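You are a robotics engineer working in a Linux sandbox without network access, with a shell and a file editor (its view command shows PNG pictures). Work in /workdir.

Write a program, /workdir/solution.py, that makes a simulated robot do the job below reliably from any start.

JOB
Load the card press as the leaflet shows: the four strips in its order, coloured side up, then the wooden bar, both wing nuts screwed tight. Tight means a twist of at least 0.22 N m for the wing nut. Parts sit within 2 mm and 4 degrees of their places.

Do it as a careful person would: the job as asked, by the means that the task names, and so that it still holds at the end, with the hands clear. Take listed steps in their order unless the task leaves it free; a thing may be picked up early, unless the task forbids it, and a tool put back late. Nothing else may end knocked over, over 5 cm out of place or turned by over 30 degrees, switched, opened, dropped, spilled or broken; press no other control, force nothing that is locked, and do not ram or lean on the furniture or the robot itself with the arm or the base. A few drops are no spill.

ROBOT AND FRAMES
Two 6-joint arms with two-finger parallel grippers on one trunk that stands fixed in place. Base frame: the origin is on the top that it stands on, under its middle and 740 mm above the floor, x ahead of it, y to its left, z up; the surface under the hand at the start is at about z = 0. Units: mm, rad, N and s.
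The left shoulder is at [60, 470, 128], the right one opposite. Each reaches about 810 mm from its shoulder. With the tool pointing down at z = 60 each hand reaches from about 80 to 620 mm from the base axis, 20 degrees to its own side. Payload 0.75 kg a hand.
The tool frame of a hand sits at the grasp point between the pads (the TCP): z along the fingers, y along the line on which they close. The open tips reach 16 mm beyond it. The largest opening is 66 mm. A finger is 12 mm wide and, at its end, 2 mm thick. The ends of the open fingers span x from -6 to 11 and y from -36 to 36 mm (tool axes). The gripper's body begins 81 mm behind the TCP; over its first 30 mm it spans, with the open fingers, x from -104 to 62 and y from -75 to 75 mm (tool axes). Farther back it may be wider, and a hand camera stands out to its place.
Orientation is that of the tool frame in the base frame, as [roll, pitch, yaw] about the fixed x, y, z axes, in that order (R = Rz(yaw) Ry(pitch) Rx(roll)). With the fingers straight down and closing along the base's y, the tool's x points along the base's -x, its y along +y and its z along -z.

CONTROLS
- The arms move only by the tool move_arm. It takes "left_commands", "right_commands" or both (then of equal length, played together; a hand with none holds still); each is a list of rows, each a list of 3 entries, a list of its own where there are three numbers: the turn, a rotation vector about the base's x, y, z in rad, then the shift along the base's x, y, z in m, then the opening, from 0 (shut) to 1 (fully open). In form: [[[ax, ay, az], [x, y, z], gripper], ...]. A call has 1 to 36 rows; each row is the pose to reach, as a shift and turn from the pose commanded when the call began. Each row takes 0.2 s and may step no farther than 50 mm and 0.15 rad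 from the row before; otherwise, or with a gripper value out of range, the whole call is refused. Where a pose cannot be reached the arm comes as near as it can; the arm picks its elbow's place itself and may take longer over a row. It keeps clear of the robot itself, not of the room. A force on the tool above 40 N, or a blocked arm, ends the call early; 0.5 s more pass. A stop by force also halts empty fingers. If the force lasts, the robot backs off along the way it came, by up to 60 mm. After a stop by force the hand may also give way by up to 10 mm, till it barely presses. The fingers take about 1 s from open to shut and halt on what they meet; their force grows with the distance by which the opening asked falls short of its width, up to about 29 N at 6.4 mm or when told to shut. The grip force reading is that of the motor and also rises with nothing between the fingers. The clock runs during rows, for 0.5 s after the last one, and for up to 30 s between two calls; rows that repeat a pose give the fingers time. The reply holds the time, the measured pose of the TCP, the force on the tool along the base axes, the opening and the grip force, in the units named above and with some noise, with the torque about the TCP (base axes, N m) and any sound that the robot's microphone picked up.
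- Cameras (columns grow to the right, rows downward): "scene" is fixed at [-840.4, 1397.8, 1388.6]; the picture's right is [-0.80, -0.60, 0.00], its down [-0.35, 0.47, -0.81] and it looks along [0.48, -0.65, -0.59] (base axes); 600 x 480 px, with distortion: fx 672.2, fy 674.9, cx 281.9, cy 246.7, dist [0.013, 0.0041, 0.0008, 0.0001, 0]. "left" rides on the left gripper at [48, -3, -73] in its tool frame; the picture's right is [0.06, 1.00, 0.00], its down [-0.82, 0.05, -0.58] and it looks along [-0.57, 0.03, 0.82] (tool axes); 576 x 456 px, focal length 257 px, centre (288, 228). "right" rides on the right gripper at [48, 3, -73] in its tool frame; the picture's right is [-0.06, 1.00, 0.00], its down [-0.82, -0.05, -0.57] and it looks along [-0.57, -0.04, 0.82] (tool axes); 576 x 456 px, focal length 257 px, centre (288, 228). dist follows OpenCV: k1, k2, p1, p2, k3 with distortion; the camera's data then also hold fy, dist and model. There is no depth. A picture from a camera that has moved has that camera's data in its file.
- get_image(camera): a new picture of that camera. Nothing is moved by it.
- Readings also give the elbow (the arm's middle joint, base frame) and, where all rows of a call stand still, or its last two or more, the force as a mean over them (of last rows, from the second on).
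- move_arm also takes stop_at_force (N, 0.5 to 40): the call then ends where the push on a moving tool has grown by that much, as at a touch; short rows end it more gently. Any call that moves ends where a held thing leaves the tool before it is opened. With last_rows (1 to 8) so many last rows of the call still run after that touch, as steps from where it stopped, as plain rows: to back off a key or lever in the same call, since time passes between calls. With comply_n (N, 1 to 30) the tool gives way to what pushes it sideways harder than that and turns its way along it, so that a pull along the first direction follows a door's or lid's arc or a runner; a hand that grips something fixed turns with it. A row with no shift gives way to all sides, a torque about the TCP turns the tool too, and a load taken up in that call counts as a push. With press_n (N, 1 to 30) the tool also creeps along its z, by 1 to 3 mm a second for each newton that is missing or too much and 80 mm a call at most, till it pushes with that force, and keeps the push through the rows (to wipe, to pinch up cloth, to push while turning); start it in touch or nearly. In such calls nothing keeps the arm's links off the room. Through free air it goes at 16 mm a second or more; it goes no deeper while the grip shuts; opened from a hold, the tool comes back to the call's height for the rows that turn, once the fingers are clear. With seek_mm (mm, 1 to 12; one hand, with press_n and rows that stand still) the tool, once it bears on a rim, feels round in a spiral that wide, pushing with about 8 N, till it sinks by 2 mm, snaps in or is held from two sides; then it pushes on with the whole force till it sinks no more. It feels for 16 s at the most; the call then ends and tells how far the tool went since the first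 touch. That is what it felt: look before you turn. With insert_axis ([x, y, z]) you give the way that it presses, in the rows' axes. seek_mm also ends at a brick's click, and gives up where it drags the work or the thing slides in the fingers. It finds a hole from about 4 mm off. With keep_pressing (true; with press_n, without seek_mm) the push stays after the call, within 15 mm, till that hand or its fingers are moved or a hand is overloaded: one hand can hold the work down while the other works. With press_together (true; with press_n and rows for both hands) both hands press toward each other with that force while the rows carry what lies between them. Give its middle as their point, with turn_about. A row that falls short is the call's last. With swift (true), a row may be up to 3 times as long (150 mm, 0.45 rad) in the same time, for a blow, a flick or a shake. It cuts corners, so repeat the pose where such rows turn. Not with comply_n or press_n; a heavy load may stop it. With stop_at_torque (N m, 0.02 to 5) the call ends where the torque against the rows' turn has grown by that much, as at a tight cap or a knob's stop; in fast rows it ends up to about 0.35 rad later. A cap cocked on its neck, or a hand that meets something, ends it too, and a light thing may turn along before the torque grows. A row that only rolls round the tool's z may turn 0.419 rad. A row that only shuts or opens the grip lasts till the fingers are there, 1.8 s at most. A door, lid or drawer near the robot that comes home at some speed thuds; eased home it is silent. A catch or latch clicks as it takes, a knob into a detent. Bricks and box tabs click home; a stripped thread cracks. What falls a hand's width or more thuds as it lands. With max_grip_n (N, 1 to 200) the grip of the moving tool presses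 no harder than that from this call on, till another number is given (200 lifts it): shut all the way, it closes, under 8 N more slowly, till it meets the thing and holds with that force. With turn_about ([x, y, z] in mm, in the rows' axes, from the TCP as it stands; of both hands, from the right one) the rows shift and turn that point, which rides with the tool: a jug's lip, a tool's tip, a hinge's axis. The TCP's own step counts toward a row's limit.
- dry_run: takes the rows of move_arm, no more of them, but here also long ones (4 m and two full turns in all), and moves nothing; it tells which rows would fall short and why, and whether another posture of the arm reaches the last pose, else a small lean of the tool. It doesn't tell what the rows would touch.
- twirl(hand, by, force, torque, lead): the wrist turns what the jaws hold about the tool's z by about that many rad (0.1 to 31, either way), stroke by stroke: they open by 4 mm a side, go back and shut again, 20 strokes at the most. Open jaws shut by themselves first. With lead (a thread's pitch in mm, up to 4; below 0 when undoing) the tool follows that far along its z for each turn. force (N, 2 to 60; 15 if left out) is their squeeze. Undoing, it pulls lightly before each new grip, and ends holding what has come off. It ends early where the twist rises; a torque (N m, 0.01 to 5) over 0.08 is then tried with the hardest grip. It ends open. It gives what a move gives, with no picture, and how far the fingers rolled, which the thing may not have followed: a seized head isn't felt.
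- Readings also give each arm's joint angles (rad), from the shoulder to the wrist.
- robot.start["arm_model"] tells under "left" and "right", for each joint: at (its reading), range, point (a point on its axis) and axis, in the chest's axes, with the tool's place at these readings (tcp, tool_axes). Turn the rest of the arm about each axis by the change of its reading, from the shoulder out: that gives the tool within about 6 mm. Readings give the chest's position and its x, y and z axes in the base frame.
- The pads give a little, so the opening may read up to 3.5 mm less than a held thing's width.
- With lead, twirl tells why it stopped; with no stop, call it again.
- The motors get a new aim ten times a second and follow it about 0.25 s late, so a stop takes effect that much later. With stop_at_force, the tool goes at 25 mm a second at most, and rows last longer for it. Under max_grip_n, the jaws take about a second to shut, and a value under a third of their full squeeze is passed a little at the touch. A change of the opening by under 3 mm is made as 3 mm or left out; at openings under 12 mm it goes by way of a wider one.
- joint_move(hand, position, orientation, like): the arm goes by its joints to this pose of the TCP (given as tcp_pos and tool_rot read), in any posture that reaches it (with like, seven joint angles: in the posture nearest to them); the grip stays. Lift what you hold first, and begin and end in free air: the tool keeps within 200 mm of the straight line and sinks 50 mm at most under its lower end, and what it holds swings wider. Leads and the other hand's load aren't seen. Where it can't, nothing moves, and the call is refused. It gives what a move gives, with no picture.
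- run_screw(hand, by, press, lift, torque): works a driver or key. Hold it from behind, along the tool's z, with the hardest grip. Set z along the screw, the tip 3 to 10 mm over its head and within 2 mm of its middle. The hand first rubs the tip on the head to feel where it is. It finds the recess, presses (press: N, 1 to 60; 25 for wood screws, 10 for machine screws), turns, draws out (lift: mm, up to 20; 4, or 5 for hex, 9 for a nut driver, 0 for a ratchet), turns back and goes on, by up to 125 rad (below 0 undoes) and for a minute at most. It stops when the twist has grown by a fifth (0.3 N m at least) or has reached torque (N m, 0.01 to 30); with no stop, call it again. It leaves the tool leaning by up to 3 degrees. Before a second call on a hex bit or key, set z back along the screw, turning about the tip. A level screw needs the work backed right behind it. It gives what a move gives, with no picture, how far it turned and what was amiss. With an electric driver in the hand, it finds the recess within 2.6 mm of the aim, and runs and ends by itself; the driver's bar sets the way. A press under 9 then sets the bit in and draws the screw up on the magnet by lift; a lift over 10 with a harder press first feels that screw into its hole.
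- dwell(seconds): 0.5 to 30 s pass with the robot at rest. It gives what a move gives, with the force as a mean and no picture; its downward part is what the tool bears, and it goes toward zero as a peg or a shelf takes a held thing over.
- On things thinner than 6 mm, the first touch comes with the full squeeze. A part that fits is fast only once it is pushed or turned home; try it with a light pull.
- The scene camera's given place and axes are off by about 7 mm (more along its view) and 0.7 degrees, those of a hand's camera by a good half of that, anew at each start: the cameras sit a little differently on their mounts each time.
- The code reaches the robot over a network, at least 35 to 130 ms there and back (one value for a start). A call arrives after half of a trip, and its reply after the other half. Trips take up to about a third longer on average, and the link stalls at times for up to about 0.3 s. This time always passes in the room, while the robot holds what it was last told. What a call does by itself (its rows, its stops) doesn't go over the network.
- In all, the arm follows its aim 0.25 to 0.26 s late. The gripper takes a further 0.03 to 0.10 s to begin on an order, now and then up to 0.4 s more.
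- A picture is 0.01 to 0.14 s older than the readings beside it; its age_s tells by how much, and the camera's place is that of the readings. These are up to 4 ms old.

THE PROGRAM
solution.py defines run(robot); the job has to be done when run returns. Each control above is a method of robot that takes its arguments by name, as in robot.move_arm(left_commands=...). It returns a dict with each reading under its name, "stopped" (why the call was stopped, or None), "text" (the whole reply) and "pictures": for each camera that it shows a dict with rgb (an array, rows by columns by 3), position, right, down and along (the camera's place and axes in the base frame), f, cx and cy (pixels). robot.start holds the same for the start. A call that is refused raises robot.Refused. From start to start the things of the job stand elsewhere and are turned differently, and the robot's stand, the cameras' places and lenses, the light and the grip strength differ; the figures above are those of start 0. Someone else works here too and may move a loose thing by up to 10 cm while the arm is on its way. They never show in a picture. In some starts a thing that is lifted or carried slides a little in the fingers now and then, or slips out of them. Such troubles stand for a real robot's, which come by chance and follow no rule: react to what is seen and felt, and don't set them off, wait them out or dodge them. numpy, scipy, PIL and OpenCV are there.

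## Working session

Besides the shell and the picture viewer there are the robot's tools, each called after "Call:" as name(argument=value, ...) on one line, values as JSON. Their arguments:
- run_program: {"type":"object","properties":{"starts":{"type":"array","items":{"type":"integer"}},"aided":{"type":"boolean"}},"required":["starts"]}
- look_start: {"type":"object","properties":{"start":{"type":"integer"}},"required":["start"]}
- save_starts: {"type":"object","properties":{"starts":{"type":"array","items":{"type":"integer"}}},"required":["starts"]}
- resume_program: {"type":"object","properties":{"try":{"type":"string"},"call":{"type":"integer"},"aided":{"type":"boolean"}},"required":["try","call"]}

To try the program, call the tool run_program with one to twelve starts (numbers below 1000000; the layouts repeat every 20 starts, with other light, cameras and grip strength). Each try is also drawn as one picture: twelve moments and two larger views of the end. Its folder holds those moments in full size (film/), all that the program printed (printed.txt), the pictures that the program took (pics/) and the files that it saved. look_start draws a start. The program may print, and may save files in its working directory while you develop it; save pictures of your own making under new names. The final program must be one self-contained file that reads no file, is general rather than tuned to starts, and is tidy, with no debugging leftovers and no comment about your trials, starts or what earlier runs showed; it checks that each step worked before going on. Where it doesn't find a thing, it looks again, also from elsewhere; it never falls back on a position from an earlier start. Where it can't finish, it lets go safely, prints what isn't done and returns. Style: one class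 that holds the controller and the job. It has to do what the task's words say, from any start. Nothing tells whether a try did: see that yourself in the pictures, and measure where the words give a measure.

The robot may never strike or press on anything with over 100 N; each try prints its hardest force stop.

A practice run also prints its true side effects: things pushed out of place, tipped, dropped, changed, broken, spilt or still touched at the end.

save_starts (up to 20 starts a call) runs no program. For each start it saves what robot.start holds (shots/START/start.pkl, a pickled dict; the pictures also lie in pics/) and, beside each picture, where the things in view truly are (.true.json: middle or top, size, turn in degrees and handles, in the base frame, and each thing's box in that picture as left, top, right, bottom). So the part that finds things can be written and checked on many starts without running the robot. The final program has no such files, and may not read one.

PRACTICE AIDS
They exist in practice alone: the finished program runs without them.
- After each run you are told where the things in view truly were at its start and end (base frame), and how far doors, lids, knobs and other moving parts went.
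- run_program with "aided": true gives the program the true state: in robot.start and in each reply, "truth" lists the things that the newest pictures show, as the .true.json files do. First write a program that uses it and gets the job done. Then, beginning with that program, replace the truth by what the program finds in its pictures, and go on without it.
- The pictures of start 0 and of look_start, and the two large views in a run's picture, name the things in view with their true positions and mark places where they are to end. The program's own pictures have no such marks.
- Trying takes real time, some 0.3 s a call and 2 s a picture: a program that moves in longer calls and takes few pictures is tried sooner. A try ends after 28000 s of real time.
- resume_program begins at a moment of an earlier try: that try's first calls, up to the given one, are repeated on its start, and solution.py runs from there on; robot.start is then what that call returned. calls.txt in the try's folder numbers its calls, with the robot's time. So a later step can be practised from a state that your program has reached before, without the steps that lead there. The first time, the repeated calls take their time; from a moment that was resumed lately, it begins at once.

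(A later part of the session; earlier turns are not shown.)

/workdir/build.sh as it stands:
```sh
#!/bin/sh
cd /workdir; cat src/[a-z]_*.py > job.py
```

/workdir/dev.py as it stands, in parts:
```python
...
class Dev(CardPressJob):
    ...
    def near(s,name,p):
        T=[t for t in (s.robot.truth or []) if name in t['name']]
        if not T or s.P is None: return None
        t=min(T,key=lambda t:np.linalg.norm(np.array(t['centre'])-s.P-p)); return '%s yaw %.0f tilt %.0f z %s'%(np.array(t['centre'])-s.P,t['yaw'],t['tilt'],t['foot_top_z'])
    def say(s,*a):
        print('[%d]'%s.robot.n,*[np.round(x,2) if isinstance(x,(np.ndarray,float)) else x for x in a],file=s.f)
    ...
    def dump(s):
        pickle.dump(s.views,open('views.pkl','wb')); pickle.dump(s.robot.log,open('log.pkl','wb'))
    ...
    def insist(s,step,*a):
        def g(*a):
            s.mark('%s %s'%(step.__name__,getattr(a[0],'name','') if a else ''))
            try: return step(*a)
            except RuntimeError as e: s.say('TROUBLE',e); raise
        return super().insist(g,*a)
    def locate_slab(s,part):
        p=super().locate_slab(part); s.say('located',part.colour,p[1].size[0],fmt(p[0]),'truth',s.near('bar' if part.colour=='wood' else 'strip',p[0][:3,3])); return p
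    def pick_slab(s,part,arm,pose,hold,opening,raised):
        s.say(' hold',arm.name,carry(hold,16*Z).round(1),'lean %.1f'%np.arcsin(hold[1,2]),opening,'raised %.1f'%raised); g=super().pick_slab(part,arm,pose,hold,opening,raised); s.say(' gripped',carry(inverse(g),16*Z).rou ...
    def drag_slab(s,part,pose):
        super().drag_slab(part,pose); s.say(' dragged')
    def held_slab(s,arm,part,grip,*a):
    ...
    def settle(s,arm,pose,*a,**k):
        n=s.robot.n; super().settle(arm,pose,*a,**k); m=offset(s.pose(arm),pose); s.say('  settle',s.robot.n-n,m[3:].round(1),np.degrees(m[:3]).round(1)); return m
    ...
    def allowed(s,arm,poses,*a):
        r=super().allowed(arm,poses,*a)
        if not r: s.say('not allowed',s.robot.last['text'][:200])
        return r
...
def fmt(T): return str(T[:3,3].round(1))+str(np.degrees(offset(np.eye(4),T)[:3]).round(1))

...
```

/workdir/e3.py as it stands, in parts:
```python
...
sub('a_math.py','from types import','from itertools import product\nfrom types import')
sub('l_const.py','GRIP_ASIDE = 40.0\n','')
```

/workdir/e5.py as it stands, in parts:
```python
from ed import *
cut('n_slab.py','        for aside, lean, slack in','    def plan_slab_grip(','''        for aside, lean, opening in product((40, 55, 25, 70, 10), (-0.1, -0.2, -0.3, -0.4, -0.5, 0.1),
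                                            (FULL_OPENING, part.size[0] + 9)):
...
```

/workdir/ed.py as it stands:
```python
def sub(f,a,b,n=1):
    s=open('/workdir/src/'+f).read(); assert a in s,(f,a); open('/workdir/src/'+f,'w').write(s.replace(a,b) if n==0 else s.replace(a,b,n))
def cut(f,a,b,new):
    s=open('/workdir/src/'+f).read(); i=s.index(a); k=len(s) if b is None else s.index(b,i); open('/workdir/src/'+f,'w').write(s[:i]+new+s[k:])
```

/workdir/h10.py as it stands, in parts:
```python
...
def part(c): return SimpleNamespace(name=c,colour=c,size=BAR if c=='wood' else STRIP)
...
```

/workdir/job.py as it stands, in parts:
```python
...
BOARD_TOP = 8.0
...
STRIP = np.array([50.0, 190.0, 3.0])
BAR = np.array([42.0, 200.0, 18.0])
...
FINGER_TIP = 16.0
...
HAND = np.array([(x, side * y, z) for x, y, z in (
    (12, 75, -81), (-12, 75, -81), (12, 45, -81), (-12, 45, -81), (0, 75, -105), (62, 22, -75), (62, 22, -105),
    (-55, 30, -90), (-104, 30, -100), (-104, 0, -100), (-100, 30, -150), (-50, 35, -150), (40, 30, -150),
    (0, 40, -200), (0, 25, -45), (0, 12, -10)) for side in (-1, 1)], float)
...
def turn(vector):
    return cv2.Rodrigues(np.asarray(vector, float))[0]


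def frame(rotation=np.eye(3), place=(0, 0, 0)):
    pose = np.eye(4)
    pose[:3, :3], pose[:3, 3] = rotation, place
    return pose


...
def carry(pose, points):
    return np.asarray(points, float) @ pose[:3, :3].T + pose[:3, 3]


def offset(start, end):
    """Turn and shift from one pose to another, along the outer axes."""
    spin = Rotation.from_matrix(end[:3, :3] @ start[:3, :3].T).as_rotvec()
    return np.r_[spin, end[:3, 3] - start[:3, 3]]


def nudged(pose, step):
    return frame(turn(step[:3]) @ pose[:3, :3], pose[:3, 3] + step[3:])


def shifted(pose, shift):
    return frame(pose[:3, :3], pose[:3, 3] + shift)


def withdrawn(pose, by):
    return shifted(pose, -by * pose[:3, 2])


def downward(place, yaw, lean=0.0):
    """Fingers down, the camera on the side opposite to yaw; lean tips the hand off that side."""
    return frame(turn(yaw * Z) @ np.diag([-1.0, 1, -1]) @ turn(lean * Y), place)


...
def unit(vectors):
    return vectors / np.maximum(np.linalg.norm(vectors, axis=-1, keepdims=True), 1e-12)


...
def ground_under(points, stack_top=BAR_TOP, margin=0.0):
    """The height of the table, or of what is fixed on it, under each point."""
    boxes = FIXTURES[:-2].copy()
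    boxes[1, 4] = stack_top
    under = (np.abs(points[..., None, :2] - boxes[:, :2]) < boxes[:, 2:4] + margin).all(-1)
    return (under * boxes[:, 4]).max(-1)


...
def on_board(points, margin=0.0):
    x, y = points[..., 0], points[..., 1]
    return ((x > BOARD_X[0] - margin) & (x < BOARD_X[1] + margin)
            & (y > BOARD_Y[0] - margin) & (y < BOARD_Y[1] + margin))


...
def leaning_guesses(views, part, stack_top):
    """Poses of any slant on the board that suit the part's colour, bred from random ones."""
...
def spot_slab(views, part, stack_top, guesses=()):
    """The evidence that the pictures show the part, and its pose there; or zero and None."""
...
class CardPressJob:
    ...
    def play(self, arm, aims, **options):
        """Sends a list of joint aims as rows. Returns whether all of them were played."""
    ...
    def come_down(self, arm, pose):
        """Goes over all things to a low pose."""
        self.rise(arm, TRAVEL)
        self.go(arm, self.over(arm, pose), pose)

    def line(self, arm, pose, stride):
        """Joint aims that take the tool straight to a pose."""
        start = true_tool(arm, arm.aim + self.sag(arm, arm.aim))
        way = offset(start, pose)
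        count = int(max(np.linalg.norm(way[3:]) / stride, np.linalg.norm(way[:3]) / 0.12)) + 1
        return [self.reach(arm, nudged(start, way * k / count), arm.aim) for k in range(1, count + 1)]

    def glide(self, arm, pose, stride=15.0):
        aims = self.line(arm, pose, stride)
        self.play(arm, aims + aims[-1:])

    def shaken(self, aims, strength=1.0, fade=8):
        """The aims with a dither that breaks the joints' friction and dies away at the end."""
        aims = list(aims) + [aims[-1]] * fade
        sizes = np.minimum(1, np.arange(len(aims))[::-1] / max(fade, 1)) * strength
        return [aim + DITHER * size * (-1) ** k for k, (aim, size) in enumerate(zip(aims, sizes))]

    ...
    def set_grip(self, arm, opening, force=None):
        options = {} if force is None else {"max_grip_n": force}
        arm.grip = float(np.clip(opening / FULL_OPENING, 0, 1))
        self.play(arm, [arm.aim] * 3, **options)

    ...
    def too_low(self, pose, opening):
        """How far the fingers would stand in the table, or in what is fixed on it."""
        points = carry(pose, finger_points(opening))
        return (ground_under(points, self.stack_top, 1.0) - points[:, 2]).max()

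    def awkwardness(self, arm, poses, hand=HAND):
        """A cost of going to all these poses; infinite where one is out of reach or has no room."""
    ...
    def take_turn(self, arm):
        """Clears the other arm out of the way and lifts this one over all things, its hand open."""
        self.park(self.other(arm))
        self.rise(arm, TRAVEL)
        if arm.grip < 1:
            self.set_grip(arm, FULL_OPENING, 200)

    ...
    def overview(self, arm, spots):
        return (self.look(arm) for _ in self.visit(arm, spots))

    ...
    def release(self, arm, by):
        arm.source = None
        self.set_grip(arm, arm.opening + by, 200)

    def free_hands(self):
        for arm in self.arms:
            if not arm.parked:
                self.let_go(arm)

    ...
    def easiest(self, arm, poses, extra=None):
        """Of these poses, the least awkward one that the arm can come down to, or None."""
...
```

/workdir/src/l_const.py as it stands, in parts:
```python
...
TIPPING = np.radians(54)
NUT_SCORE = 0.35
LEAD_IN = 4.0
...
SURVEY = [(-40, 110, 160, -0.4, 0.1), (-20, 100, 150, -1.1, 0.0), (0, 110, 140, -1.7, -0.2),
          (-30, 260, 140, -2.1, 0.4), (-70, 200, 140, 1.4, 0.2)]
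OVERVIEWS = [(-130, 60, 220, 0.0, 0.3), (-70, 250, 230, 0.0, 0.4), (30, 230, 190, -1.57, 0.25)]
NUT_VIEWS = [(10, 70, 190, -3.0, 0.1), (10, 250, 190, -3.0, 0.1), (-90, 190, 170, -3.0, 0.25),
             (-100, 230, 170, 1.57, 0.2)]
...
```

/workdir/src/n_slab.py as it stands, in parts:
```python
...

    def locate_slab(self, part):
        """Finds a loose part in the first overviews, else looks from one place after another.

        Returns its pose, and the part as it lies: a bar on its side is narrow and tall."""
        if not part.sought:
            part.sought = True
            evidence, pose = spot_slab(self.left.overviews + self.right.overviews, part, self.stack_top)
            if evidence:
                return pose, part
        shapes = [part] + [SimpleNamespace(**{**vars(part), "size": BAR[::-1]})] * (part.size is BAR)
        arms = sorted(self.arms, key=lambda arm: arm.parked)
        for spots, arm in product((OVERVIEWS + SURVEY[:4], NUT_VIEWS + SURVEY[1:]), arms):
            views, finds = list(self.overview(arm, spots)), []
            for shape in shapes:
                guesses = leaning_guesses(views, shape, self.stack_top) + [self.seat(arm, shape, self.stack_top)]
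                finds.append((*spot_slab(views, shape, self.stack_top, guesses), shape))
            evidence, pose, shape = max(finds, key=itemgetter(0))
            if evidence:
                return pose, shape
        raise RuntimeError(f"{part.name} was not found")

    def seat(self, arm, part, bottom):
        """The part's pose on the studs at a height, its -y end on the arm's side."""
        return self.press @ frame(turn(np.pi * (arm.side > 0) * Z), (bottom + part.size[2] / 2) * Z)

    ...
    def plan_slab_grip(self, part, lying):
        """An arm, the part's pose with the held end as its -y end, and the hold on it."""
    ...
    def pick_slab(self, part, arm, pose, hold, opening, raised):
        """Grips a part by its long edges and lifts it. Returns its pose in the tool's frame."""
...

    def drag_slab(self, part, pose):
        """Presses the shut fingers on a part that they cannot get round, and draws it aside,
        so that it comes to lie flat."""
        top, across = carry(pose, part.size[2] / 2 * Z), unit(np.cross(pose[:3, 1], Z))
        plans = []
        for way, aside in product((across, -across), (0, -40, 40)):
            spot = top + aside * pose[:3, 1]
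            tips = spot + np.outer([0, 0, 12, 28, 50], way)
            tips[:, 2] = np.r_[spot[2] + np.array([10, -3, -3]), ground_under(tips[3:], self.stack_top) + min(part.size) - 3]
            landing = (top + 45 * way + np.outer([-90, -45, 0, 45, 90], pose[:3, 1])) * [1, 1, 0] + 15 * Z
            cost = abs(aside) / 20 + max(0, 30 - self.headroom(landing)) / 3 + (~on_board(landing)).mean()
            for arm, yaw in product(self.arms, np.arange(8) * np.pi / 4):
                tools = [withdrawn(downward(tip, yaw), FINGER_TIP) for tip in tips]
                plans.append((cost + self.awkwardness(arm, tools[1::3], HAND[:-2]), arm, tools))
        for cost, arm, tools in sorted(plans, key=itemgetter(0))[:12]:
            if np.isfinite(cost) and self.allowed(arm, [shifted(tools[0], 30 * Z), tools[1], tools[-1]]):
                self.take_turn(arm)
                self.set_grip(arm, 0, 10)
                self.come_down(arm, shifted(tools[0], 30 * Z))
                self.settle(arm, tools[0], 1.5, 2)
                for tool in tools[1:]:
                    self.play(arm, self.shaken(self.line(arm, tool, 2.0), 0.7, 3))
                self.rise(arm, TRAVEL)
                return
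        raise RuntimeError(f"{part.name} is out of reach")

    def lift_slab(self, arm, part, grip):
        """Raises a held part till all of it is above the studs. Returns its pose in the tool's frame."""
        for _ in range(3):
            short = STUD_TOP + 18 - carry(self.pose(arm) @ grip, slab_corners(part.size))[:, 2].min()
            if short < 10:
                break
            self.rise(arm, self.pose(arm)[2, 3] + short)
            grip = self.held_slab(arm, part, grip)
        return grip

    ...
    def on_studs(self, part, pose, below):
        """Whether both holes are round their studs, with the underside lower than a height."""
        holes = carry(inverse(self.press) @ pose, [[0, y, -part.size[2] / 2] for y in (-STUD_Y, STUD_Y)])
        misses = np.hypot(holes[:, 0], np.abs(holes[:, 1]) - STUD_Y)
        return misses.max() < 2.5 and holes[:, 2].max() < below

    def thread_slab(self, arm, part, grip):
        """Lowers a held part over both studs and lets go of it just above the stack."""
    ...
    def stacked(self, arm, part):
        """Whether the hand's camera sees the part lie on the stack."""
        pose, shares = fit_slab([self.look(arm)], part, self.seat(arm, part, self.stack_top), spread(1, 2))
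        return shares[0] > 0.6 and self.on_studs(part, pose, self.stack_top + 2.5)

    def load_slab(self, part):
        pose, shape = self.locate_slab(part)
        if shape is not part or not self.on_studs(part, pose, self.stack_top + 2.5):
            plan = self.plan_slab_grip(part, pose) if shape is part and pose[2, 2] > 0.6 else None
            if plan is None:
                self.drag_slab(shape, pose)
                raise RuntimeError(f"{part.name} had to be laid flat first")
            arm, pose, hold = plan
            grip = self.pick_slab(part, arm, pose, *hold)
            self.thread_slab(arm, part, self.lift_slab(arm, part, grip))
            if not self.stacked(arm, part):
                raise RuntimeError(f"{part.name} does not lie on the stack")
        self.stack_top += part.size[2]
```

```bash
cd /workdir; cat src/e_slab.py src/f_nut.py
```

```text
def plan_view(view, image, height, step):
    """The image as it lies on a level, a row for each x; which of it is in sight; its corner."""
    corner = np.round(view.pose[:3, 3] + [0, 0, height - view.pose[2, 3]]) - [360, 360, 0]
    lattice = np.mgrid[0:720:step, 0:720:step, 0:1].reshape(3, -1).T + corner
    side = int(np.sqrt(len(lattice)))
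    pixels = project(view, lattice).reshape(side, side, 2)
    steep = unit(lattice - view.pose[:3, 3])[:, 2].reshape(side, side) < -0.45
    clear = cv2.erode(1 - view.fingers, np.ones((3, 3), np.uint8), borderValue=0)
    return sample(image, pixels), steep & (sample(clear, pixels) > 0), corner


def board_colour(view, near=None):
    """The colour of the board in this picture, or of its part near a place; it stands for the light."""
    spots = np.mgrid[-160:125:10, -340:345:10, 8:9].reshape(3, -1).T
    pixels = project(view, spots)
    colours = sample(view.rgb, pixels).astype(float)
    grey = ((np.ptp(colours, axis=1) < 0.3 * colours.max(1)) & (sample(view.fingers, pixels) == 0)
            & (unit(spots - view.pose[:3, 3])[:, 2] < -0.3))
    colours = colours[grey]
    if near is not None:
        colours = colours[np.argsort(np.linalg.norm(spots[grey] - near, axis=1))[:350]]
    return np.percentile(colours, 50, axis=0) if len(colours) > 20 else np.array([115.0, 118, 128])


def likeness(colours, ground, name):
    """From 0 to 1: how well colours pass for a named one, given the board's colour."""
    red, green, blue = np.moveaxis((colours + 5.0) / (ground + 5.0), -1, 0)
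    level = (red + green + blue) / 3
    reddish, yellowish = (red - green) / level, (green - blue) / level
    hue = np.hypot(reddish, yellowish)
    margins = {
        "red": [(reddish - yellowish - 0.45) / 0.3],
        "blue": [(-reddish - yellowish - 0.45) / 0.3],
        "white": [(level - 1.1) / 0.3, (0.4 - hue) / 0.15],
        "black": [(0.85 - level) / 0.25, (0.5 - hue) / 0.2],
        "wood": [(yellowish - 0.15) / 0.15, (reddish - 0.1) / 0.15, (0.75 - reddish + yellowish) / 0.2],
    }[name]
    return np.clip(np.min(margins, axis=0), 0, 1)


def face_likeness(view, pose, part):
    """How much of a slab's top face shows the part's colour."""
    face = np.mgrid[-15:16:10, -65:66:10, 0:1].reshape(3, -1).T + Z * part.size[2] / 2
    pixels = project(view, carry(pose, face))
    seen = ((pixels > 0) & (pixels < 2 * view.centre)).all(1) & (sample(view.fingers, pixels) == 0)
    if seen.sum() < 10:
        return 0.0
    return likeness(sample(view.rgb, pixels[seen]), board_colour(view, pose[:3, 3]), part.colour).mean()


def slab_guesses(view, part, height, step=2):
    """Level poses at which the part's colour fills its outline and edges run along it."""
    smooth = cv2.medianBlur(view.rgb, 5)
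    plan, seen, corner = plan_view(view, smooth, height, step)
    tones = cv2.GaussianBlur(np.log(plan.astype(np.float32) + 40), (0, 0), 0.8)
    seen = cv2.erode(seen.astype(np.uint8), np.ones((5, 5), np.uint8)).astype(np.float32)
    x, y = np.indices(seen.shape) * step + corner[:2, None, None]
    free = (x < BOARD_X[1] + 15) & ((np.abs(x) > 40) | (np.abs(y) > 115))
    colour = likeness(plan, board_colour(view), part.colour).astype(np.float32) * seen * free
    gradient = [cv2.Sobel(tones, -1, *order, scale=1 / 8) * seen[..., None] for order in ((0, 1), (1, 0))]
    width, length = np.round(part.size[:2] / step / 2).astype(int)
    middle, guesses = (len(plan) - 1) / 2, []
    for yaw in np.radians(np.arange(0, 180, 3.0)):
        cos, sin = np.cos(yaw), np.sin(yaw)
        across, along = (np.minimum(np.linalg.norm(a * gradient[0] + b * gradient[1], axis=2) / 0.06, 1)
                         for a, b in ((cos, sin), (-sin, cos)))
        spin = cv2.getRotationMatrix2D((middle, middle), -np.degrees(yaw), 1)
        layers = cv2.warpAffine(np.dstack([across - along, colour]).astype(np.float32), spin, plan.shape[:2])
        sides = cv2.blur(layers[..., 0], (2 * length + 1, 1))
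        ends = cv2.blur(-layers[..., 0], (1, 2 * width + 1))
        sides = np.roll(sides, width, 0), np.roll(sides, -width, 0)
        scores = (cv2.blur(layers[..., 1], (2 * length + 1, 2 * width + 1))
                  * (np.minimum(*sides) + 0.5 * sum(sides)
                     + 0.4 * (np.roll(ends, length, 1) + np.roll(ends, -length, 1))))
        for _ in range(2):
            _, score, _, spot = cv2.minMaxLoc(scores)
            cv2.circle(scores, spot, 12, 0, -1)
            column, row = cv2.invertAffineTransform(spin) @ [*spot, 1]
            guesses.append((score, yaw, corner + [row * step, column * step, -part.size[2] / 2]))
    kept = []
    for score, yaw, place in sorted(guesses, key=lambda guess: -guess[0]):
        if score > 0.15 and all(np.linalg.norm(place - other[:3, 3]) > 8 for other in kept):
            kept.append(frame(turn(yaw * Z), place))
    return kept[:6]


def colour_fill(views, fills, part, rotations, places):
    """For many poses, how far the part's colour fills its silhouettes and ends at their rims."""
    length, lanes = part.size[1] / 2, (-0.7, 0, 0.7)
    along, share, margin, weights = np.array(
        [(y, lane, 0, 1 / 36) for y in np.linspace(6 - length, length - 6, 12) for lane in lanes]
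        + [(y, side, 5 * side, -1 / 32) for y in np.linspace(6 - length, length - 6, 12) for side in (-1, 1)]
        + [(side * (length + 8), lane, 0, -1 / 24) for side in (-1, 1) for lane in lanes]).T
    axes, total = rotations[:, :, 1], 0
    for view, fill in zip(views, fills):
        rays = places - view.pose[:3, 3]
        across = unit(np.cross(rays, axes))
        half = np.abs(np.einsum("nij,ni->nj", rotations, across)) @ part.size / 2
        points = (places[:, None] + along[:, None] * axes[:, None]
                  + (share * half[:, None] + margin)[..., None] * across[:, None])
        facing = ((rays * rotations[:, :, 2]).sum(1) < 0) | (part.colour == "wood")
        total = total + sample(fill, project(view, points)) @ weights * np.minimum(half / 12, 1) * facing
    return total / len(views)


def buried(places, stack_top):
    """Whether slabs with their middles at these places would lie inside the press."""
    return (np.abs(places) < [22, 130, stack_top - 0.5]).all(-1)


def leaning_guesses(views, part, stack_top):
    """Poses of any slant on the board that suit the part's colour, bred from random ones."""
    def rotations(states):
        return Rotation.from_euler("yxz", states[:, :3]).as_matrix()

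    def scores(states):
        return colour_fill(views, fills, part, rotations(states), states[:, 3:]) - buried(states[:, 3:], stack_top)

    fills = [cv2.GaussianBlur((likeness(cv2.medianBlur(view.rgb, 5), board_colour(view), part.colour) - 0.5)
                              .astype(np.float32) * (view.fingers == 0), (0, 0), 2) for view in views]
    dice = np.random.default_rng()
    low, high = np.array([(-1.3, -0.6, -1.7, -170, -320, 9), (1.3, 0.6, 1.7, 130, 320, 85)])
    states = dice.uniform(low, high, (20000, 6))
    states = states[np.argsort(-scores(states))[:96]]
    for stage, scale in enumerate(np.geomspace(1, 0.08, 30)):
        steps = dice.normal(size=(len(states), 24, 6)) * [0.4, 0.12, 0.12, 10, 10, 8] * scale
        brood = np.clip(states[:, None] + steps * (np.arange(24) > 0)[:, None], low, high)
        merits = scores(brood.reshape(-1, 6)).reshape(-1, 24)
        states = brood[np.arange(len(brood)), merits.argmax(1)][np.argsort(-merits.max(1))[:96 - 2 * stage]]
    kept = []
    for state in states:
        if all((np.abs(state - other) > [0.25, 0.1, 0.1, 8, 8, 8]).any() for other in kept):
            kept.append(state)
    return [frame(rotations(state[None])[0], state[3:]) for state in kept[:8]]


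def fit_slab(views, part, start, doubt, least=110):
    """The part's pose near a guess, and how well each picture bears it out, from 0 to 1.

    With fewer points of the outline in sight than least, the rest count as missed. The holes
    count unless the part lies on its side or the studs may fill them."""
    on_studs = np.abs(start[:2, 3]).max() < 6 and start[2, 3] - part.size[2] / 2 < STUD_TOP - 1
    holes = part.size[0] > part.size[2] and not on_studs
    pose, in_sight, gaps = fit_outline(views, slab_outline(part.size, holes), start, doubt)
    hole_seen = not holes or (gaps[:, -48:] < 2).reshape(-1, 2, 24).sum(2).max(1) >= 12
    return pose, hole_seen * (gaps < 1).sum(1) / np.maximum(in_sight.sum(1), least)


def spot_slab(views, part, stack_top, guesses=()):
    """The evidence that the pictures show the part, and its pose there; or zero and None."""
    def weigh(guess):
        seen = [view for view in views if face_likeness(view, guess, part) > 0.15]
        if not seen:
            return 0.0, None
        pose, shares = fit_slab(seen, part, guess, spread(5, 5), 170)
        shares *= [min(1.0, 0.4 + 0.7 * face_likeness(view, pose, part)) for view in seen]
        if shares.max() < 0.6 or pose[0, 3] > BOARD_X[1] or buried(pose[:3, 3], stack_top):
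            return 0.0, None
        return (shares ** 3).sum(), pose

    guesses = [*guesses] + [guess for height in (max(part.size[2], 18) + 3, part.size[2] + BOARD_TOP)
                            for view in views for guess in slab_guesses(view, part, height)]
    best = max(map(weigh, guesses), key=itemgetter(0), default=(0.0, None))
    slid = [best[1] @ frame(place=slide * Y) for slide in (-30, -20, -10, 10, 20, 30) if best[0]]
    return max([best, *map(weigh, slid)], key=itemgetter(0))

def nut_solids():
    """The corners of a wing nut's boss and wings: x along the span, z up the bore from the base."""
    ring = BOSS_RADIUS * np.exp(2j * np.pi * np.arange(20) / 20)
    boss = np.array([[spot.real, spot.imag, z] for spot in ring for z in (0, BOSS_HEIGHT)])
    wing = np.array([[x, y, z] for x, z in WING for y in (-1.5, 1.5)])
    return [boss, wing, wing * [-1, 1, 1]]


def resting_nut(spot, yaw, tilt, roll):
    """A nut with its middle over a spot, its bore tipped toward yaw, let down till it touches."""
    rotation = turn((yaw + np.pi / 2) * Z) @ turn(tilt * X) @ turn(roll * Z)
    place = np.r_[spot[:2], 0] - rotation @ NUT_MIDDLE
    corners = carry(frame(rotation, place), np.concatenate(nut_solids()))
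    return frame(rotation, place + (ground_under(corners) - corners[:, 2]).max() * Z)


def nut_silhouette(view, pose, solids, spacing):
    """Points on a nut's silhouette, their pixels and the silhouette's outward normals there."""
    hulls, pieces = [], []
    for solid in solids:
        corners = carry(pose, solid)
        pixels = project(view, corners)
        order = cv2.convexHull(pixels.astype(np.float32), returnPoints=False)[:, 0]
        corners, pixels = corners[order], pixels[order]
        sides = np.roll(pixels, -1, 0) - pixels
        normals = unit(sides[:, ::-1] * [1, -1])
        ends = np.r_[0, np.cumsum(np.linalg.norm(sides, axis=1))]
        marks = np.arange(spacing / 2, ends[-1], spacing)
        side = np.searchsorted(ends, marks) - 1
        share = ((marks - ends[side]) / np.diff(ends)[side])[:, None]
        hulls.append((normals, (normals * pixels).sum(1)))
        pieces.append(np.c_[corners[side] + share * (np.roll(corners, -1, 0) - corners)[side],
                            pixels[side] + share * sides[side], normals[side]])
    for own, piece in enumerate(pieces):
        free = [(piece[:, 3:5] @ normals.T - limits).max(1) > 0
                for other, (normals, limits) in enumerate(hulls) if other != own]
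        pieces[own] = piece[np.all(free, 0)]
    rim = np.concatenate(pieces)
    return rim[:, :3], rim[:, 3:5], rim[:, 5:]


def edge_maps(view, slack):
    """For twelve directions, how clear an edge with that normal is near each pixel."""
    tones = cv2.GaussianBlur(np.log(cv2.medianBlur(view.rgb, 3).astype(np.float32) + 30), (0, 0), 0.9)
    gx, gy = (cv2.Sobel(tones, -1, *order, scale=1 / 8) for order in ((1, 0), (0, 1)))
    xx, xy, yy = (gx * gx).sum(2), (gx * gy).sum(2), (gy * gy).sum(2)
    size, normal = np.sqrt(xx + yy), np.arctan2(2 * xy, xx - yy)
    clarity = size ** 2 / (size ** 2 + 0.06 ** 2) * (view.fingers == 0)
    kernel = cv2.getStructuringElement(cv2.MORPH_ELLIPSE, (2 * slack + 1, 2 * slack + 1))
    maps = [clarity * np.exp(2.5 * (np.cos(normal - angle) - 1)) for angle in np.arange(12) * np.pi / 6]
    return np.array([cv2.dilate(layer.astype(np.float32), kernel) for layer in maps])


def edge_support(maps, pixels, normals):
    """The mean clarity of the edges under a silhouette; pixels may have leading axes."""
    layers = np.round(np.arctan2(normals[:, 1], normals[:, 0]) / np.pi * 12).astype(int) % 12
    spots = np.clip(np.round(pixels).astype(int), 0, np.array(maps.shape[:0:-1]) - 1)
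    return maps[layers, spots[..., 1], spots[..., 0]].mean(-1)


def nut_guesses(views, spot, radius, count):
    """The likeliest resting poses of a nut near a spot, with their scores."""
    solids = nut_solids()
    shifts = np.mgrid[-radius:radius + 0.1:1.5, -radius:radius + 0.1:1.5, 0:1].reshape(3, -1).T
    middle = np.r_[spot[:2], BOARD_TOP + 6]
    scales = [view.focal / np.linalg.norm(middle - view.pose[:3, 3]) for view in views]
    maps = [edge_maps(view, int(scale > 1.1)) for view, scale in zip(views, scales)]
    moves = [(project(view, middle + shifts) - project(view, middle))[:, None] for view in views]
    guesses = []
    for tilt, roll in NUT_ATTITUDES:
        for yaw in np.radians(np.arange(0, 360 if tilt else 180, 10)):
            pose = resting_nut(spot, yaw, np.radians(tilt), np.radians(roll))
            scores = 0
            for view, layers, move, scale in zip(views, maps, moves, scales):
                _, pixels, normals = nut_silhouette(view, pose, solids, 2 * scale)
                scores = scores + edge_support(layers, pixels + move, normals) / len(views)
            guesses.append((scores.max(), shifted(pose, shifts[scores.argmax()])))
    return sorted(guesses, key=lambda guess: -guess[0])[:count]


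def refine_nut(views, maps, start, resting=True):
    """Draws a nut's silhouettes onto the pictures' edges. Returns a score and the pose."""
    solids, pose, prior = nut_solids(), start @ frame(place=NUT_MIDDLE), np.linalg.inv(spread(8, 2))
    start, solids = pose, [solid - NUT_MIDDLE for solid in solids]
    for reach in (4, 4, 3, 3, 2, 2, 1.5):
        normal, pull, scores = prior.copy(), -prior @ offset(start, pose), []
        steps = np.arange(-reach, reach + 0.1, 0.5)
        for view, layers in zip(views, maps):
            points, pixels, normals = nut_silhouette(view, pose, solids, 2.0)
            scores.append(edge_support(layers, pixels, normals))
            track = pixels[:, None] + steps[:, None] * normals[:, None]
            across = normals[:, None]
            change = np.linalg.norm(sample(view.tones, track + across) - sample(view.tones, track - across), axis=2)
            likely = change / (change + 0.3) * np.exp(-0.5 * (steps / reach / 1.5) ** 2)
            miss, peak = steps[likely.argmax(1)], likely.max(1)
            weights = peak ** 2 / (1 + (2 * miss / reach) ** 2) * (sample(view.fingers, pixels) == 0)
            slope = np.stack([((project(view, points + 0.1 * axis) - pixels) * normals).sum(1) / 0.1
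                              for axis in np.eye(3)], 1)
            slope = np.c_[np.cross(points - pose[:3, 3], slope), slope]
            normal += slope.T @ (slope * weights[:, None])
            pull += slope.T @ (weights * miss)
        if resting:
            corners = carry(pose, np.concatenate(solids))
            gaps = corners[:, 2] - ground_under(corners)
            slope = np.r_[np.cross(corners[gaps.argmin()] - pose[:3, 3], Z), Z]
            normal += 30 * np.outer(slope, slope)
            pull -= 30 * slope * gaps.min()
        pose = nudged(pose, np.linalg.solve(normal, pull))
    return np.mean(scores), pose @ frame(place=-NUT_MIDDLE)


def fit_nut(views, spot, radius=7.5):
    """The score and pose of the nut that near pictures show at about a spot."""
    maps = [edge_maps(view, 0) for view in views]
    return max((refine_nut(views, maps, pose) for _, pose in nut_guesses(views, spot, radius, 12)),
               key=itemgetter(0))


def fit_threaded_nut(views, foot):
    """The score and pose of a nut on a stud that leaves the stack at foot."""
    solids, maps = nut_solids(), [edge_maps(view, 1) for view in views]
    shifts = np.mgrid[-1:2, -1:2, -1:10].reshape(3, -1).T
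    moves = [(project(view, foot + NUT_MIDDLE + shifts) - project(view, foot + NUT_MIDDLE))[:, None] for view in views]
    guesses = []
    for span in np.radians(np.arange(0, 180, 4)):
        pose, scores = frame(turn(span * Z), foot), 0
        for view, layers, move in zip(views, maps, moves):
            _, pixels, normals = nut_silhouette(view, pose, solids, 3.0)
            scores = scores + edge_support(layers, pixels + move, normals)
        guesses.append((scores.max(), shifted(pose, shifts[scores.argmax()])))
    return refine_nut(views, [edge_maps(view, 0) for view in views], max(guesses, key=itemgetter(0))[1], False)


def nut_spots(view):
    """Places on the table round which the picture has edges of all directions, and how clear."""
    maps = edge_maps(view, 0).transpose(1, 2, 0)
    quarters = np.ascontiguousarray(maps.reshape(*maps.shape[:2], 4, 3).mean(3))
    plan, seen, corner = plan_view(view, quarters, BOARD_TOP + 5, 2)
    busy = np.sort(cv2.GaussianBlur(plan * seen[..., None], (0, 0), 5), axis=2)[..., :2].mean(2)
    busy -= cv2.GaussianBlur(busy, (0, 0), 14)
    peaks = np.argwhere((busy == ndimage.maximum_filter(busy, 15)) & (busy > 0.045) & seen)
    return [(busy[tuple(peak)], corner + np.r_[2 * peak, 0]) for peak in peaks]


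def boss_grips(nut):
    """The two tool poses that take a lying nut by the faces of its boss, from above."""
    up = np.sign(nut[2, 1]) * nut[:3, 1]
    tips = carry(nut, BOSS_HEIGHT / 2 * Z) + BOSS_GRIP * up
    return [frame(np.c_[np.cross(side * nut[:3, 2], -up), side * nut[:3, 2], -up], tips + FINGER_TIP * up)
            for side in (1, -1)]


def upright_grips(nut):
    """The two tool poses that take a standing nut across its boss."""
    span = np.arctan2(nut[1, 0], nut[0, 0])
    return [downward(nut[:3, 3] + (FINGER_TIP + 1.5) * Z, span + half) for half in (0, np.pi)]


def tipping_pose(spot, heading, side):
    """The tool's pose when a nut held by its faces meets a spot with its base's far edge."""
    ahead = turn(heading * Z) @ X
    along = ahead * np.sin(TIPPING) - Z * np.cos(TIPPING)
    bore = ahead * np.cos(TIPPING) + Z * np.sin(TIPPING)
    place = spot + BOSS_RADIUS * ahead + BOSS_HEIGHT / 2 * bore - (BOSS_RADIUS + BOSS_GRIP + FINGER_TIP) * along
    return frame(np.c_[np.cross(side * bore, along), side * bore, along], place)
```

```bash
cd /workdir; cat d2.py k13.py h3.py h4.py h5.py h6.py lg.sh ed.py; ls runs | tail -30; ls runs/030_start32; grep -n "mark\|located\|dragged\|TROUBLE" runs/030_start32/dev.txt | tail -30
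```

```text
import sys; sys.path.insert(0,'/workdir')
from dev import *
def run(robot):
    j=DropDev(robot); j.dice=rng=np.random.default_rng(int(abs(robot.start['left_tcp_pos'][0]*10)))
    try:
        j.measure_press([v for a in j.arms for v in j.survey(a)]); order=j.read_leaflet()
        for colour,size,sq in [(c,STRIP,9) for c in order]+[('wood',BAR,25)]:
            j.drop=rng.uniform(0.15,1.0) if colour!='wood' else rng.choice([-1,rng.uniform(.55,1)])
            j.insist(j.load_slab,SimpleNamespace(name=colour,colour=colour,size=size,squeeze=sq,sought=False))
        j.say('ALL STACKED')
    except RuntimeError as e: j.say('GAVE UP',e)
    finally: j.dump()
import sys; sys.path.insert(0,'/workdir')
from dev import *
def run(robot):
    j=Dev(robot,'/workdir/runs/025_start17/state_203.pkl')
    try:
        for arm in (j.right,j.left): j.insist(j.fasten,arm)
        j.screw_down(j.right,j.nut_on_stud(j.right)); j.rise(j.right,TRAVEL)
    finally: j.dump()
import pickle,sys,numpy as np
from job import *
np.set_printoptions(suppress=True,linewidth=200,precision=1)
# list changes of the true places over a try
for run in sys.argv[1:]:
    V=pickle.load(open('runs/%s/views.pkl'%run,'rb')); P=None; known=[]
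    print('==',run)
    for v in V:
        for t in v.truth or []:
            if P is None and t['name']=='card press': P=np.array(t['centre'])*[1,1,0]
    for v in V:
        for t in v.truth or []:
            c=np.array(t['centre'])-P
            if t['name']=='leaflet': continue
            if not any(k[0]==t['name'] and np.linalg.norm(k[1]-c)<5 for k in known):
                known.append((t['name'],c))
                held=np.linalg.norm(c[:2]-v.tool[:2,3])<60 and c[2]>60 or (abs(c[0])<4 and abs(c[1])<4 and c[2]>30)
                if v.n>50 and not held: print(v.n,v.kind[-1],t['name'],c,t['yaw'],t['tilt'])
from viz import *
ims=[]
for a in sys.argv[1:]:
    run,ns=a.split(':'); ns=[int(n) for n in ns.split(',')]
    for v in load(run,lambda v:v.n in ns): ims.append(draw(v,[],1,False,label='%s %d %s'%(run[-2:],v.n,v.kind[-1])))
sheet('v/a.png',ims,3)
import pickle,sys
V=pickle.load(open('runs/%s/views.pkl'%sys.argv[1],'rb'))
print([(v.n,v.kind[-1]) for v in V if int(sys.argv[2])<=v.n<=int(sys.argv[3])])
import pickle,sys,numpy as np
L=pickle.load(open('runs/%s/log.pkl'%sys.argv[1],'rb')); arm=sys.argv[4]
for n,name,kw,r in L:
    if int(sys.argv[2])<=n<=int(sys.argv[3]):
        rows=kw.get(arm+'_commands',[])
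        print(n,name,len(rows),r.get(arm+'_tcp_pos'),r.get(arm+'_wrist_force'),r.get(arm+'_opening'),r.get(arm+'_gripper_force'),r.get('time_s'),(r.get('stopped') or '')[:70], [l[:150] for l in r['text'].split('\n') if 'sound' in l or 'heard' in l or 'reach' in l])
#!/bin/sh
# lg.sh run from to
grep -v "  settle\|  roll 0.04\|  roll 4.[01]" runs/$1/dev.txt | awk -v a=${2:-0} -v b=${3:-99999} '{n=substr($1,2,length($1)-2)+0; if(n>=a&&n<=b)print}' | cut -c1-${4:-170}
def sub(f,a,b,n=1):
    s=open('/workdir/src/'+f).read(); assert a in s,(f,a); open('/workdir/src/'+f,'w').write(s.replace(a,b) if n==0 else s.replace(a,b,n))
def cut(f,a,b,new):
    s=open('/workdir/src/'+f).read(); i=s.index(a); k=len(s) if b is None else s.index(b,i); open('/workdir/src/'+f,'w').write(s[:i]+new+s[k:])
022_start18
022_start19
023_start10
023_start17
024_start17
025_start10
025_start11
025_start17
026_start10
027_start17
028_start20
028_start21
028_start22
028_start23
028_start24
028_start25
028_start26
028_start27
028_start28
028_start29
029_start30
029_start31
029_start32
029_start33
029_start34
029_start35
030_start30
030_start31
030_start32
030_start33
calls.txt
dev.txt
film
film.png
log.pkl
pics
printed.txt
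solution.py
state_131.pkl
state_146.pkl
state_172.pkl
state_199.pkl
state_226.pkl
state_253.pkl
state_279.pkl
state_305.pkl
state_51.pkl
state_65.pkl
state_93.pkl
views.pkl
31:[131] located white 50.0 [ 74.8 239.6  19.8][ 0.5 -2.1  0.1] truth [ 75. 240.  20.] yaw -90 tilt 0 z [18.0, 21.0]
38:[144] TROUBLE forced drop
39:[146] mark load_slab white t= 323.9
40:[161] located white 50.0 [34.8 49.9 31.8][ 1.4 45.3  3.4] truth [35. 50. 31.] yaw -87 tilt 46 z [8.0, 54.0]
42:[171]  dragged
43:[171] TROUBLE white had to be laid flat first
44:[172] mark load_slab white t= 390.1
45:[187] located white 50.0 [33.7 49.8 31.4][ 1.3 44.7  3.2] truth [34. 50. 31.] yaw -88 tilt 46 z [8.0, 54.0]
47:[197]  dragged
48:[197] TROUBLE white had to be laid flat first
49:[199] mark load_slab white t= 461.4
50:[214] located white 50.0 [34.  49.7 30.8][ 1.2 44.6  3.4] truth [34. 50. 31.] yaw -87 tilt 45 z [8.0, 54.0]
52:[224]  dragged
53:[224] TROUBLE white had to be laid flat first
54:[226] mark load_slab white t= 530.7
55:[241] located white 50.0 [34.4 50.  30.6][ 1.2 43.7  3.2] truth [34. 50. 31.] yaw -87 tilt 45 z [8.0, 54.0]
57:[251]  dragged
58:[251] TROUBLE white had to be laid flat first
59:[253] mark load_slab white t= 599.7
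60:[268] located white 50.0 [33.8 50.3 31.3][ 1.3 44.5  3.3] truth [34. 50. 31.] yaw -87 tilt 45 z [8.0, 54.0]
62:[278]  dragged
63:[278] TROUBLE white had to be laid flat first
64:[279] mark load_slab white t= 670.6
65:[294] located white 50.0 [33.9 50.4 30.9][ 1.2 44.2  3.2] truth [34. 50. 31.] yaw -87 tilt 45 z [8.0, 54.0]
67:[304]  dragged
68:[304] TROUBLE white had to be laid flat first
69:[305] mark load_slab white t= 738.7
70:[320] located white 50.0 [34.4 50.9 30.9][ 1.2 43.7  3.4] truth [34. 51. 31.] yaw -87 tilt 45 z [8.0, 54.0]
72:[330]  dragged
73:[330] TROUBLE white had to be laid flat first
```

```bash
cd /workdir; python h6.py 030_start32 161 172 left; python h6.py 030_start32 161 172 right; python h5.py 030_start32 146 175; grep -n "mark\|located\|dragged\|TROUBLE" runs/030_start33/dev.txt | sed -n 8,22p
```

```text
161 get_image 0 None None None None None  []
162 dry_run 13 None None None None None  ['every row is in reach']
163 move_arm 3 [312.0, 260.8, 138.8] [-1.0, -1.0, -0.6] 0.0 0.0 363.5  []
164 move_arm 15 [379.0, 51.2, 92.7] [0.3, 0.4, 1.2] 0.0 0.2 367.1  []
165 move_arm 15 [376.9, 52.1, 55.7] [0.8, 0.5, -0.1] 0.0 0.1 370.8  []
166 move_arm 13 [376.8, 50.6, 57.2] [-0.2, 0.5, -0.7] 0.0 0.0 374.0  []
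167 move_arm 10 [378.1, 50.0, 48.6] [-0.4, -0.1, 0.9] 0.0 0.1 376.6  []
168 move_arm 10 [386.2, 50.3, 48.6] [-1.7, 1.1, 0.7] 0.0 0.1 379.2  []
169 move_arm 17 [403.5, 51.2, 26.9] [-2.3, 2.5, 0.0] 0.0 0.1 383.2  []
170 move_arm 15 [424.3, 52.4, 27.7] [-3.7, 3.3, 0.0] 0.0 0.0 386.9  []
171 move_arm 6 [423.9, 52.3, 120.3] [-0.4, 0.5, -1.4] 0.0 0.0 388.7  []
172 move_arm 3 [424.1, 51.7, 125.1] [-1.8, 1.9, -2.6] 16.1 0.1 390.1  []
161 get_image 0 None None None None None  []
162 dry_run 0 None None None None None  ['every row is in reach']
163 move_arm 0 [293.5, -472.8, 229.5] [1.2, -0.5, -0.3] 63.6 0.1 363.5  []
164 move_arm 0 [293.4, -472.8, 229.6] [0.1, 0.1, 0.2] 63.6 0.0 367.1  []
165 move_arm 0 [293.4, -472.8, 229.6] [0.2, 0.5, -0.5] 63.6 0.1 370.8  []
166 move_arm 0 [293.4, -472.8, 229.6] [0.1, 0.8, -0.1] 63.6 0.1 374.0  []
167 move_arm 0 [293.4, -472.8, 229.6] [-0.4, -0.2, -0.1] 63.6 0.0 376.6  []
168 move_arm 0 [293.4, -472.8, 229.6] [0.6, -0.5, 0.4] 63.6 0.1 379.2  []
169 move_arm 0 [293.4, -472.9, 229.6] [-1.0, -0.3, 0.4] 63.6 0.1 383.2  []
170 move_arm 0 [293.4, -472.9, 229.6] [0.4, -0.3, 0.0] 63.6 0.0 386.9  []
171 move_arm 0 [293.4, -472.9, 229.6] [-0.7, 0.1, 0.6] 63.6 0.0 388.7  []
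172 move_arm 0 [293.4, -472.9, 229.6] [-0.3, 0.1, -0.7] 63.6 0.0 390.1  []
[(149, '<genexpr>'), (151, '<genexpr>'), (153, '<genexpr>'), (155, '<genexpr>'), (157, '<genexpr>'), (159, '<genexpr>'), (161, '<genexpr>'), (175, '<genexpr>')]
45:[146] TROUBLE forced drop
46:[148] mark load_slab white t= 352.5
47:[163] located white 50.0 [40.9 44.5 25.6][-0.2 41.6 -0.2] truth [41. 45. 26.] yaw -90 tilt 42 z [8.0, 44.0]
49:[173]  dragged
50:[173] TROUBLE white had to be laid flat first
51:[175] mark load_slab white t= 421.5
52:[190] located white 50.0 [40.6 44.6 26.1][-0.1 41.7 -0. ] truth [41. 45. 26.] yaw -90 tilt 42 z [8.0, 44.0]
54:[200]  dragged
55:[200] TROUBLE white had to be laid flat first
56:[202] mark load_slab white t= 493.6
57:[217] located white 50.0 [40.5 44.8 26.1][-0.1 41.7 -0.1] truth [41. 45. 26.] yaw -90 tilt 42 z [8.0, 44.0]
59:[226]  dragged
60:[226] TROUBLE white had to be laid flat first
61:[228] mark load_slab white t= 562.8
62:[243] located white 50.0 [40.6 44.6 25.8][-0.1 41.6 -0.1] truth [41. 45. 26.] yaw -90 tilt 42 z [8.0, 44.0]
```

```bash
cd /workdir; cat > /tmp/p.py <<'EOF'
from ed import *
cut('n_slab.py','    def locate_slab','    def seat','''    def locate_slab(self, part):
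        """The pose of a loose part: from the first overviews, else from one place after another."""
        if not part.sought:
            part.sought = True
            evidence, pose = spot_slab(self.left.overviews + self.right.overviews, part, self.stack_top)
            if evidence:
                return pose
        # A bar on its side is sought as a narrow, tall one.
        shapes = [part] + [SimpleNamespace(**{**vars(part), "size": BAR[::-1]})] * (part.size is BAR)
        arms = sorted(self.arms, key=lambda arm: arm.parked)
        for spots, arm in product((OVERVIEWS + SURVEY[:4], NUT_VIEWS + SURVEY[1:]), arms):
            views, finds = list(self.overview(arm, spots)), []
            for shape in shapes:
                guesses = leaning_guesses(views, shape, self.stack_top) + [self.seat(arm, shape, self.stack_top)]
                finds.append((*spot_slab(views, shape, self.stack_top, guesses), shape))
            evidence, pose, shape = max(finds, key=itemgetter(0))
            if evidence:
                return pose if shape is part else pose @ frame(turn(np.copysign(np.pi / 2, pose[2, 0]) * Y))
        raise RuntimeError(f"{part.name} was not found")

''')
cut('n_slab.py','    def drag_slab','    def lift_slab','''    def face_holds(self, part, pose):
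        """The tool's poses astride the upper edge of a part whose x points downhill; with the
        opening, the tool's pose in the part's frame once the fingers are shut, and a cost."""
        for aside, depth, skew, side in product((0, -40, 40, -75, 75, -87, 87), (14, 9, 5), (0, 0.3, 0.6), (1, -1)):
            edge = frame(place=[-part.size[0] / 2, aside, 0])
            astride = frame(np.c_[side * Y, side * Z, X], (depth - FINGER_TIP) * X)
            slant = depth * np.tan(skew)
            tool, opening = pose @ edge @ frame(turn(skew * Y), slant / 2 * Z) @ astride, part.size[2] + slant + 13
            if tool[2, 2] < -0.65 and max(self.too_low(tool, opening), self.too_low(tool, 0)) < 0:
                yield tool, opening, edge @ astride, abs(aside) / part.squeeze ** 0.5 / 20 + 20 / depth + 3 * skew

    def plan_laying(self, arm, part, hold):
        """The tool's pose from which a part held by its faces falls flat onto a free lane of the
        board, or None."""
        slope = frame(turn(LAYING_SLOPE * Y)) @ frame(place=part.size * [-0.5, 0, 0.5])
        tools, costs = [], []
        for (lane, cost), y, yaw in product(LANES, (0, -35, 35), (0, np.pi)):
            middle = frame(turn(yaw * Z), [lane, y, BOARD_TOP + 4])
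            tools.append(middle @ frame(place=part.size[0] / 2 * X) @ slope @ hold)
            costs.append(cost + abs(y) / 50)
        return self.easiest(arm, tools, np.array(costs))

    def lay_slab(self, part, pose):
        """Takes a leaning part by its faces and lays it flat. Returns whether there was a way to."""
        pose = pose @ frame(turn(np.pi * (pose[2, 0] > 0) * Z))
        plans = [(cost + self.awkwardness(arm, [withdrawn(hold[0], 45), hold[0]], HAND[:-4]), arm, *hold)
                 for *hold, cost in self.face_holds(part, pose) for arm in self.arms]
        for cost, arm, tool, opening, hold in sorted(plans, key=itemgetter(0))[:16]:
            if np.isfinite(cost) and self.allowed(arm, [withdrawn(tool, 45), tool]):
                laying = self.plan_laying(arm, part, hold)
                if laying is not None:
                    break
        else:
            return False
        self.take_turn(arm)
        self.set_grip(arm, opening)
        self.come_down(arm, withdrawn(tool, 45))
        self.settle(arm, withdrawn(tool, 20), 1.5, 2)
        self.settle(arm, tool, 1.5, 2)
        self.set_grip(arm, 0, 25)
        arm.source = self.pose(arm)
        self.come_down(arm, shifted(laying, 25 * Z))
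        self.settle(arm, laying, 2.0, 2)
        self.release(arm, 12)
        self.glide(arm, withdrawn(laying, 35), 4.0)
        return True

    def push_slab(self, part, pose):
        """Pushes a part along its length with the shut fingers, to where there is more room."""
        plans = []
        for way, aside in product((pose[:3, 1], -pose[:3, 1]), (0, -12, 12)):
            end = carry(pose, aside * X) - way * part.size[1] / 2
            tips = end + np.outer(np.linspace(-14, 45, 7), unit(way * [1, 1, 0]))
            tips[:, 2] = max(ground_under(tips, self.stack_top, 7).max() + 1.5, end[2] - 8)
            body = carry(pose, np.outer([-90, -45, 0, 45, 90], Y)) + 45 * way
            cost = (abs(aside) / 12 + max(0, tips[0, 2] - end[2]) * 3 + 5 * (~on_board(body)).mean()
                    - (pose[:3, 3] @ way) / 50)
            for arm, yaw in product(self.arms, np.arange(8) * np.pi / 4):
                tools = [withdrawn(downward(tip, yaw), FINGER_TIP) for tip in tips[[0, -1]]]
                plans.append((cost + self.awkwardness(arm, tools, HAND[:-4]), arm, *tools))
        for cost, arm, start, end in sorted(plans, key=itemgetter(0))[:12]:
            if np.isfinite(cost) and self.allowed(arm, [shifted(start, 30 * Z), start, end]):
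                self.take_turn(arm)
                self.set_grip(arm, 0, 10)
                self.come_down(arm, shifted(start, 30 * Z))
                self.settle(arm, start, 1.5, 3)
                self.play(arm, self.shaken(self.line(arm, end, 2.5), 0.7, 3), stop_at_force=12)
                self.glide(arm, nudged(end, np.r_[0, 0, 0, 0.1 * offset(end, start)[3:]]))
                return
        raise RuntimeError(f"{part.name} is out of reach")

''')
cut('n_slab.py','    def load_slab',None,'''    def load_slab(self, part):
        pose = self.locate_slab(part)
        if not self.on_studs(part, pose, self.stack_top + 2.5):
            plan = self.plan_slab_grip(part, pose) if pose[2, 2] > 0.6 else None
            if plan is None:
                if not self.lay_slab(part, pose):
                    self.push_slab(part, pose)
                raise RuntimeError(f"{part.name} had to be moved to where the fingers get round it")
            arm, pose, hold = plan
            grip = self.pick_slab(part, arm, pose, *hold)
            self.thread_slab(arm, part, self.lift_slab(arm, part, grip))
            if not self.stacked(arm, part):
                raise RuntimeError(f"{part.name} does not lie on the stack")
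        self.stack_top += part.size[2]
''')
sub('l_const.py','NUT_SCORE = 0.35','''LAYING_SLOPE = np.radians(55)
# Lanes of the board beside the press, as x and a cost: the bar and the nuts tend to lie in the near one.
LANES = [(90, 0), (-90, 4)]
NUT_SCORE = 0.35''')
EOF
python /tmp/p.py; ./build.sh
python - <<'EOF'
s=open('/workdir/dev.py').read()
s=s.replace("p=super().locate_slab(part); s.say('located',part.colour,p[1].size[0],fmt(p[0]),'truth',s.near('bar' if part.colour=='wood' else 'strip',p[0][:3,3])); return p","p=super().locate_slab(part); s.say('located',part.colour,fmt(p),'truth',s.near('bar' if part.colour=='wood' else 'strip',p[:3,3])); return p")
s=s.replace("""    def drag_slab(s,part,pose):
        super().drag_slab(part,pose); s.say(' dragged')""","""    def lay_slab(s,part,pose):
        t=time.process_time(); r=super().lay_slab(part,pose); s.say(' laid',r); return r
    def plan_laying(s,arm,part,hold):
        r=super().plan_laying(arm,part,hold); s.say(' plan_laying',arm.name,carry(hold,16*Z),None if r is None else fmt(r)); return r
    def push_slab(s,part,pose):
        super().push_slab(part,pose); s.say(' pushed')""")
open('/workdir/dev.py','w').write(s)
EOF
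cat > d3.py <<'EOF'
import sys,os; sys.path.insert(0,'/workdir')
from dev import *
STATE={32:'030_start32/state_146',33:'030_start33/state_148'}
def run(robot):
    k=int(os.getcwd().split('start')[-1])
    j=Dev(robot,'/workdir/runs/%s.pkl'%STATE[k])
    try:
        j.free_hands()
        j.insist(j.load_slab,SimpleNamespace(name='white',colour='white',size=STRIP,squeeze=9,sought=True))
        j.say('ALL STACKED')
    except RuntimeError as e: j.say('GAVE UP',e)
    finally: j.dump()
EOF
cp d3.py solution.py; grep -n "on_board" src/*.py | head -3; sed -n 1,5p runs/030_start32/calls.txt
```

```text
src/b_grid.py:117:        usable = ((rays[:, 2] < -0.25) & (gap > 5) & on_board(spots, -8)
src/b_grid.py:130:def on_board(points, margin=0.0):
src/n_slab.py:144:            cost = (abs(aside) / 12 + max(0, tips[0, 2] - end[2]) * 3 + 5 * (~on_board(body)).mean()
1 2.4 s move_arm
2 3.8 s move_arm
3 3.9 s get_image
4 5.5 s move_arm
5 5.6 s get_image
```

Call:
resume_program(try="030_start32", call=146, aided=true)

```text
start 32: the program ran to its end; ended at 555 s after 103 calls; force stops 0; side effects: none; picture: runs/031_start32/film.png
truly, at the start (base frame, mm): card strip middle [324.0, -245.0, 20.0], turned -90.0 degrees; card strip middle [414.0, 235.0, 20.0], turned -90.0 degrees; card strip middle [324.0, 235.0, 20.0], turned -90.0 degrees; card strip middle [414.0, -245.0, 20.0], turned -90.0 degrees; press bar middle [158.0, 207.0, 16.0], turned 29.0 degrees; wing nut middle [196.0, -138.0, 16.0], turned -71.0 degrees; wing nut middle [249.0, -331.0, 16.0], turned 150.0 degrees; card press middle [339.0, -5.0, 43.0], turned -90.0 degrees; press board middle [319.0, -5.0, 9.0], turned -90.0 degrees; leaflet middle [589.0, -17.0, 133.0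], turned -91.0 degrees
truly, at the end (base frame, mm): card strip middle [339.0, -5.0, 38.0], turned -90.0 degrees; card strip middle [340.0, -4.0, 41.0], turned -90.0 degrees; card strip middle [324.0, 235.0, 20.0], turned -90.0 degrees; card strip middle [435.0, -252.0, 19.0], turned -84.0 degrees; press bar middle [158.0, 207.0, 16.0], turned 29.0 degrees; wing nut middle [197.0, -140.0, 16.0], turned -70.0 degrees; wing nut middle [251.0, -332.0, 16.0], turned 150.0 degrees; card press middle [339.0, -5.0, 43.0], turned -90.0 degrees; press board middle [319.0, -5.0, 9.0], turned -90.0 degrees; leaflet middle [589.0, -17.0, 133.0], turned -91.0 degrees
Trying again: white had to be moved to where the fingers get round it
Trying again: white is not where it was seen
```

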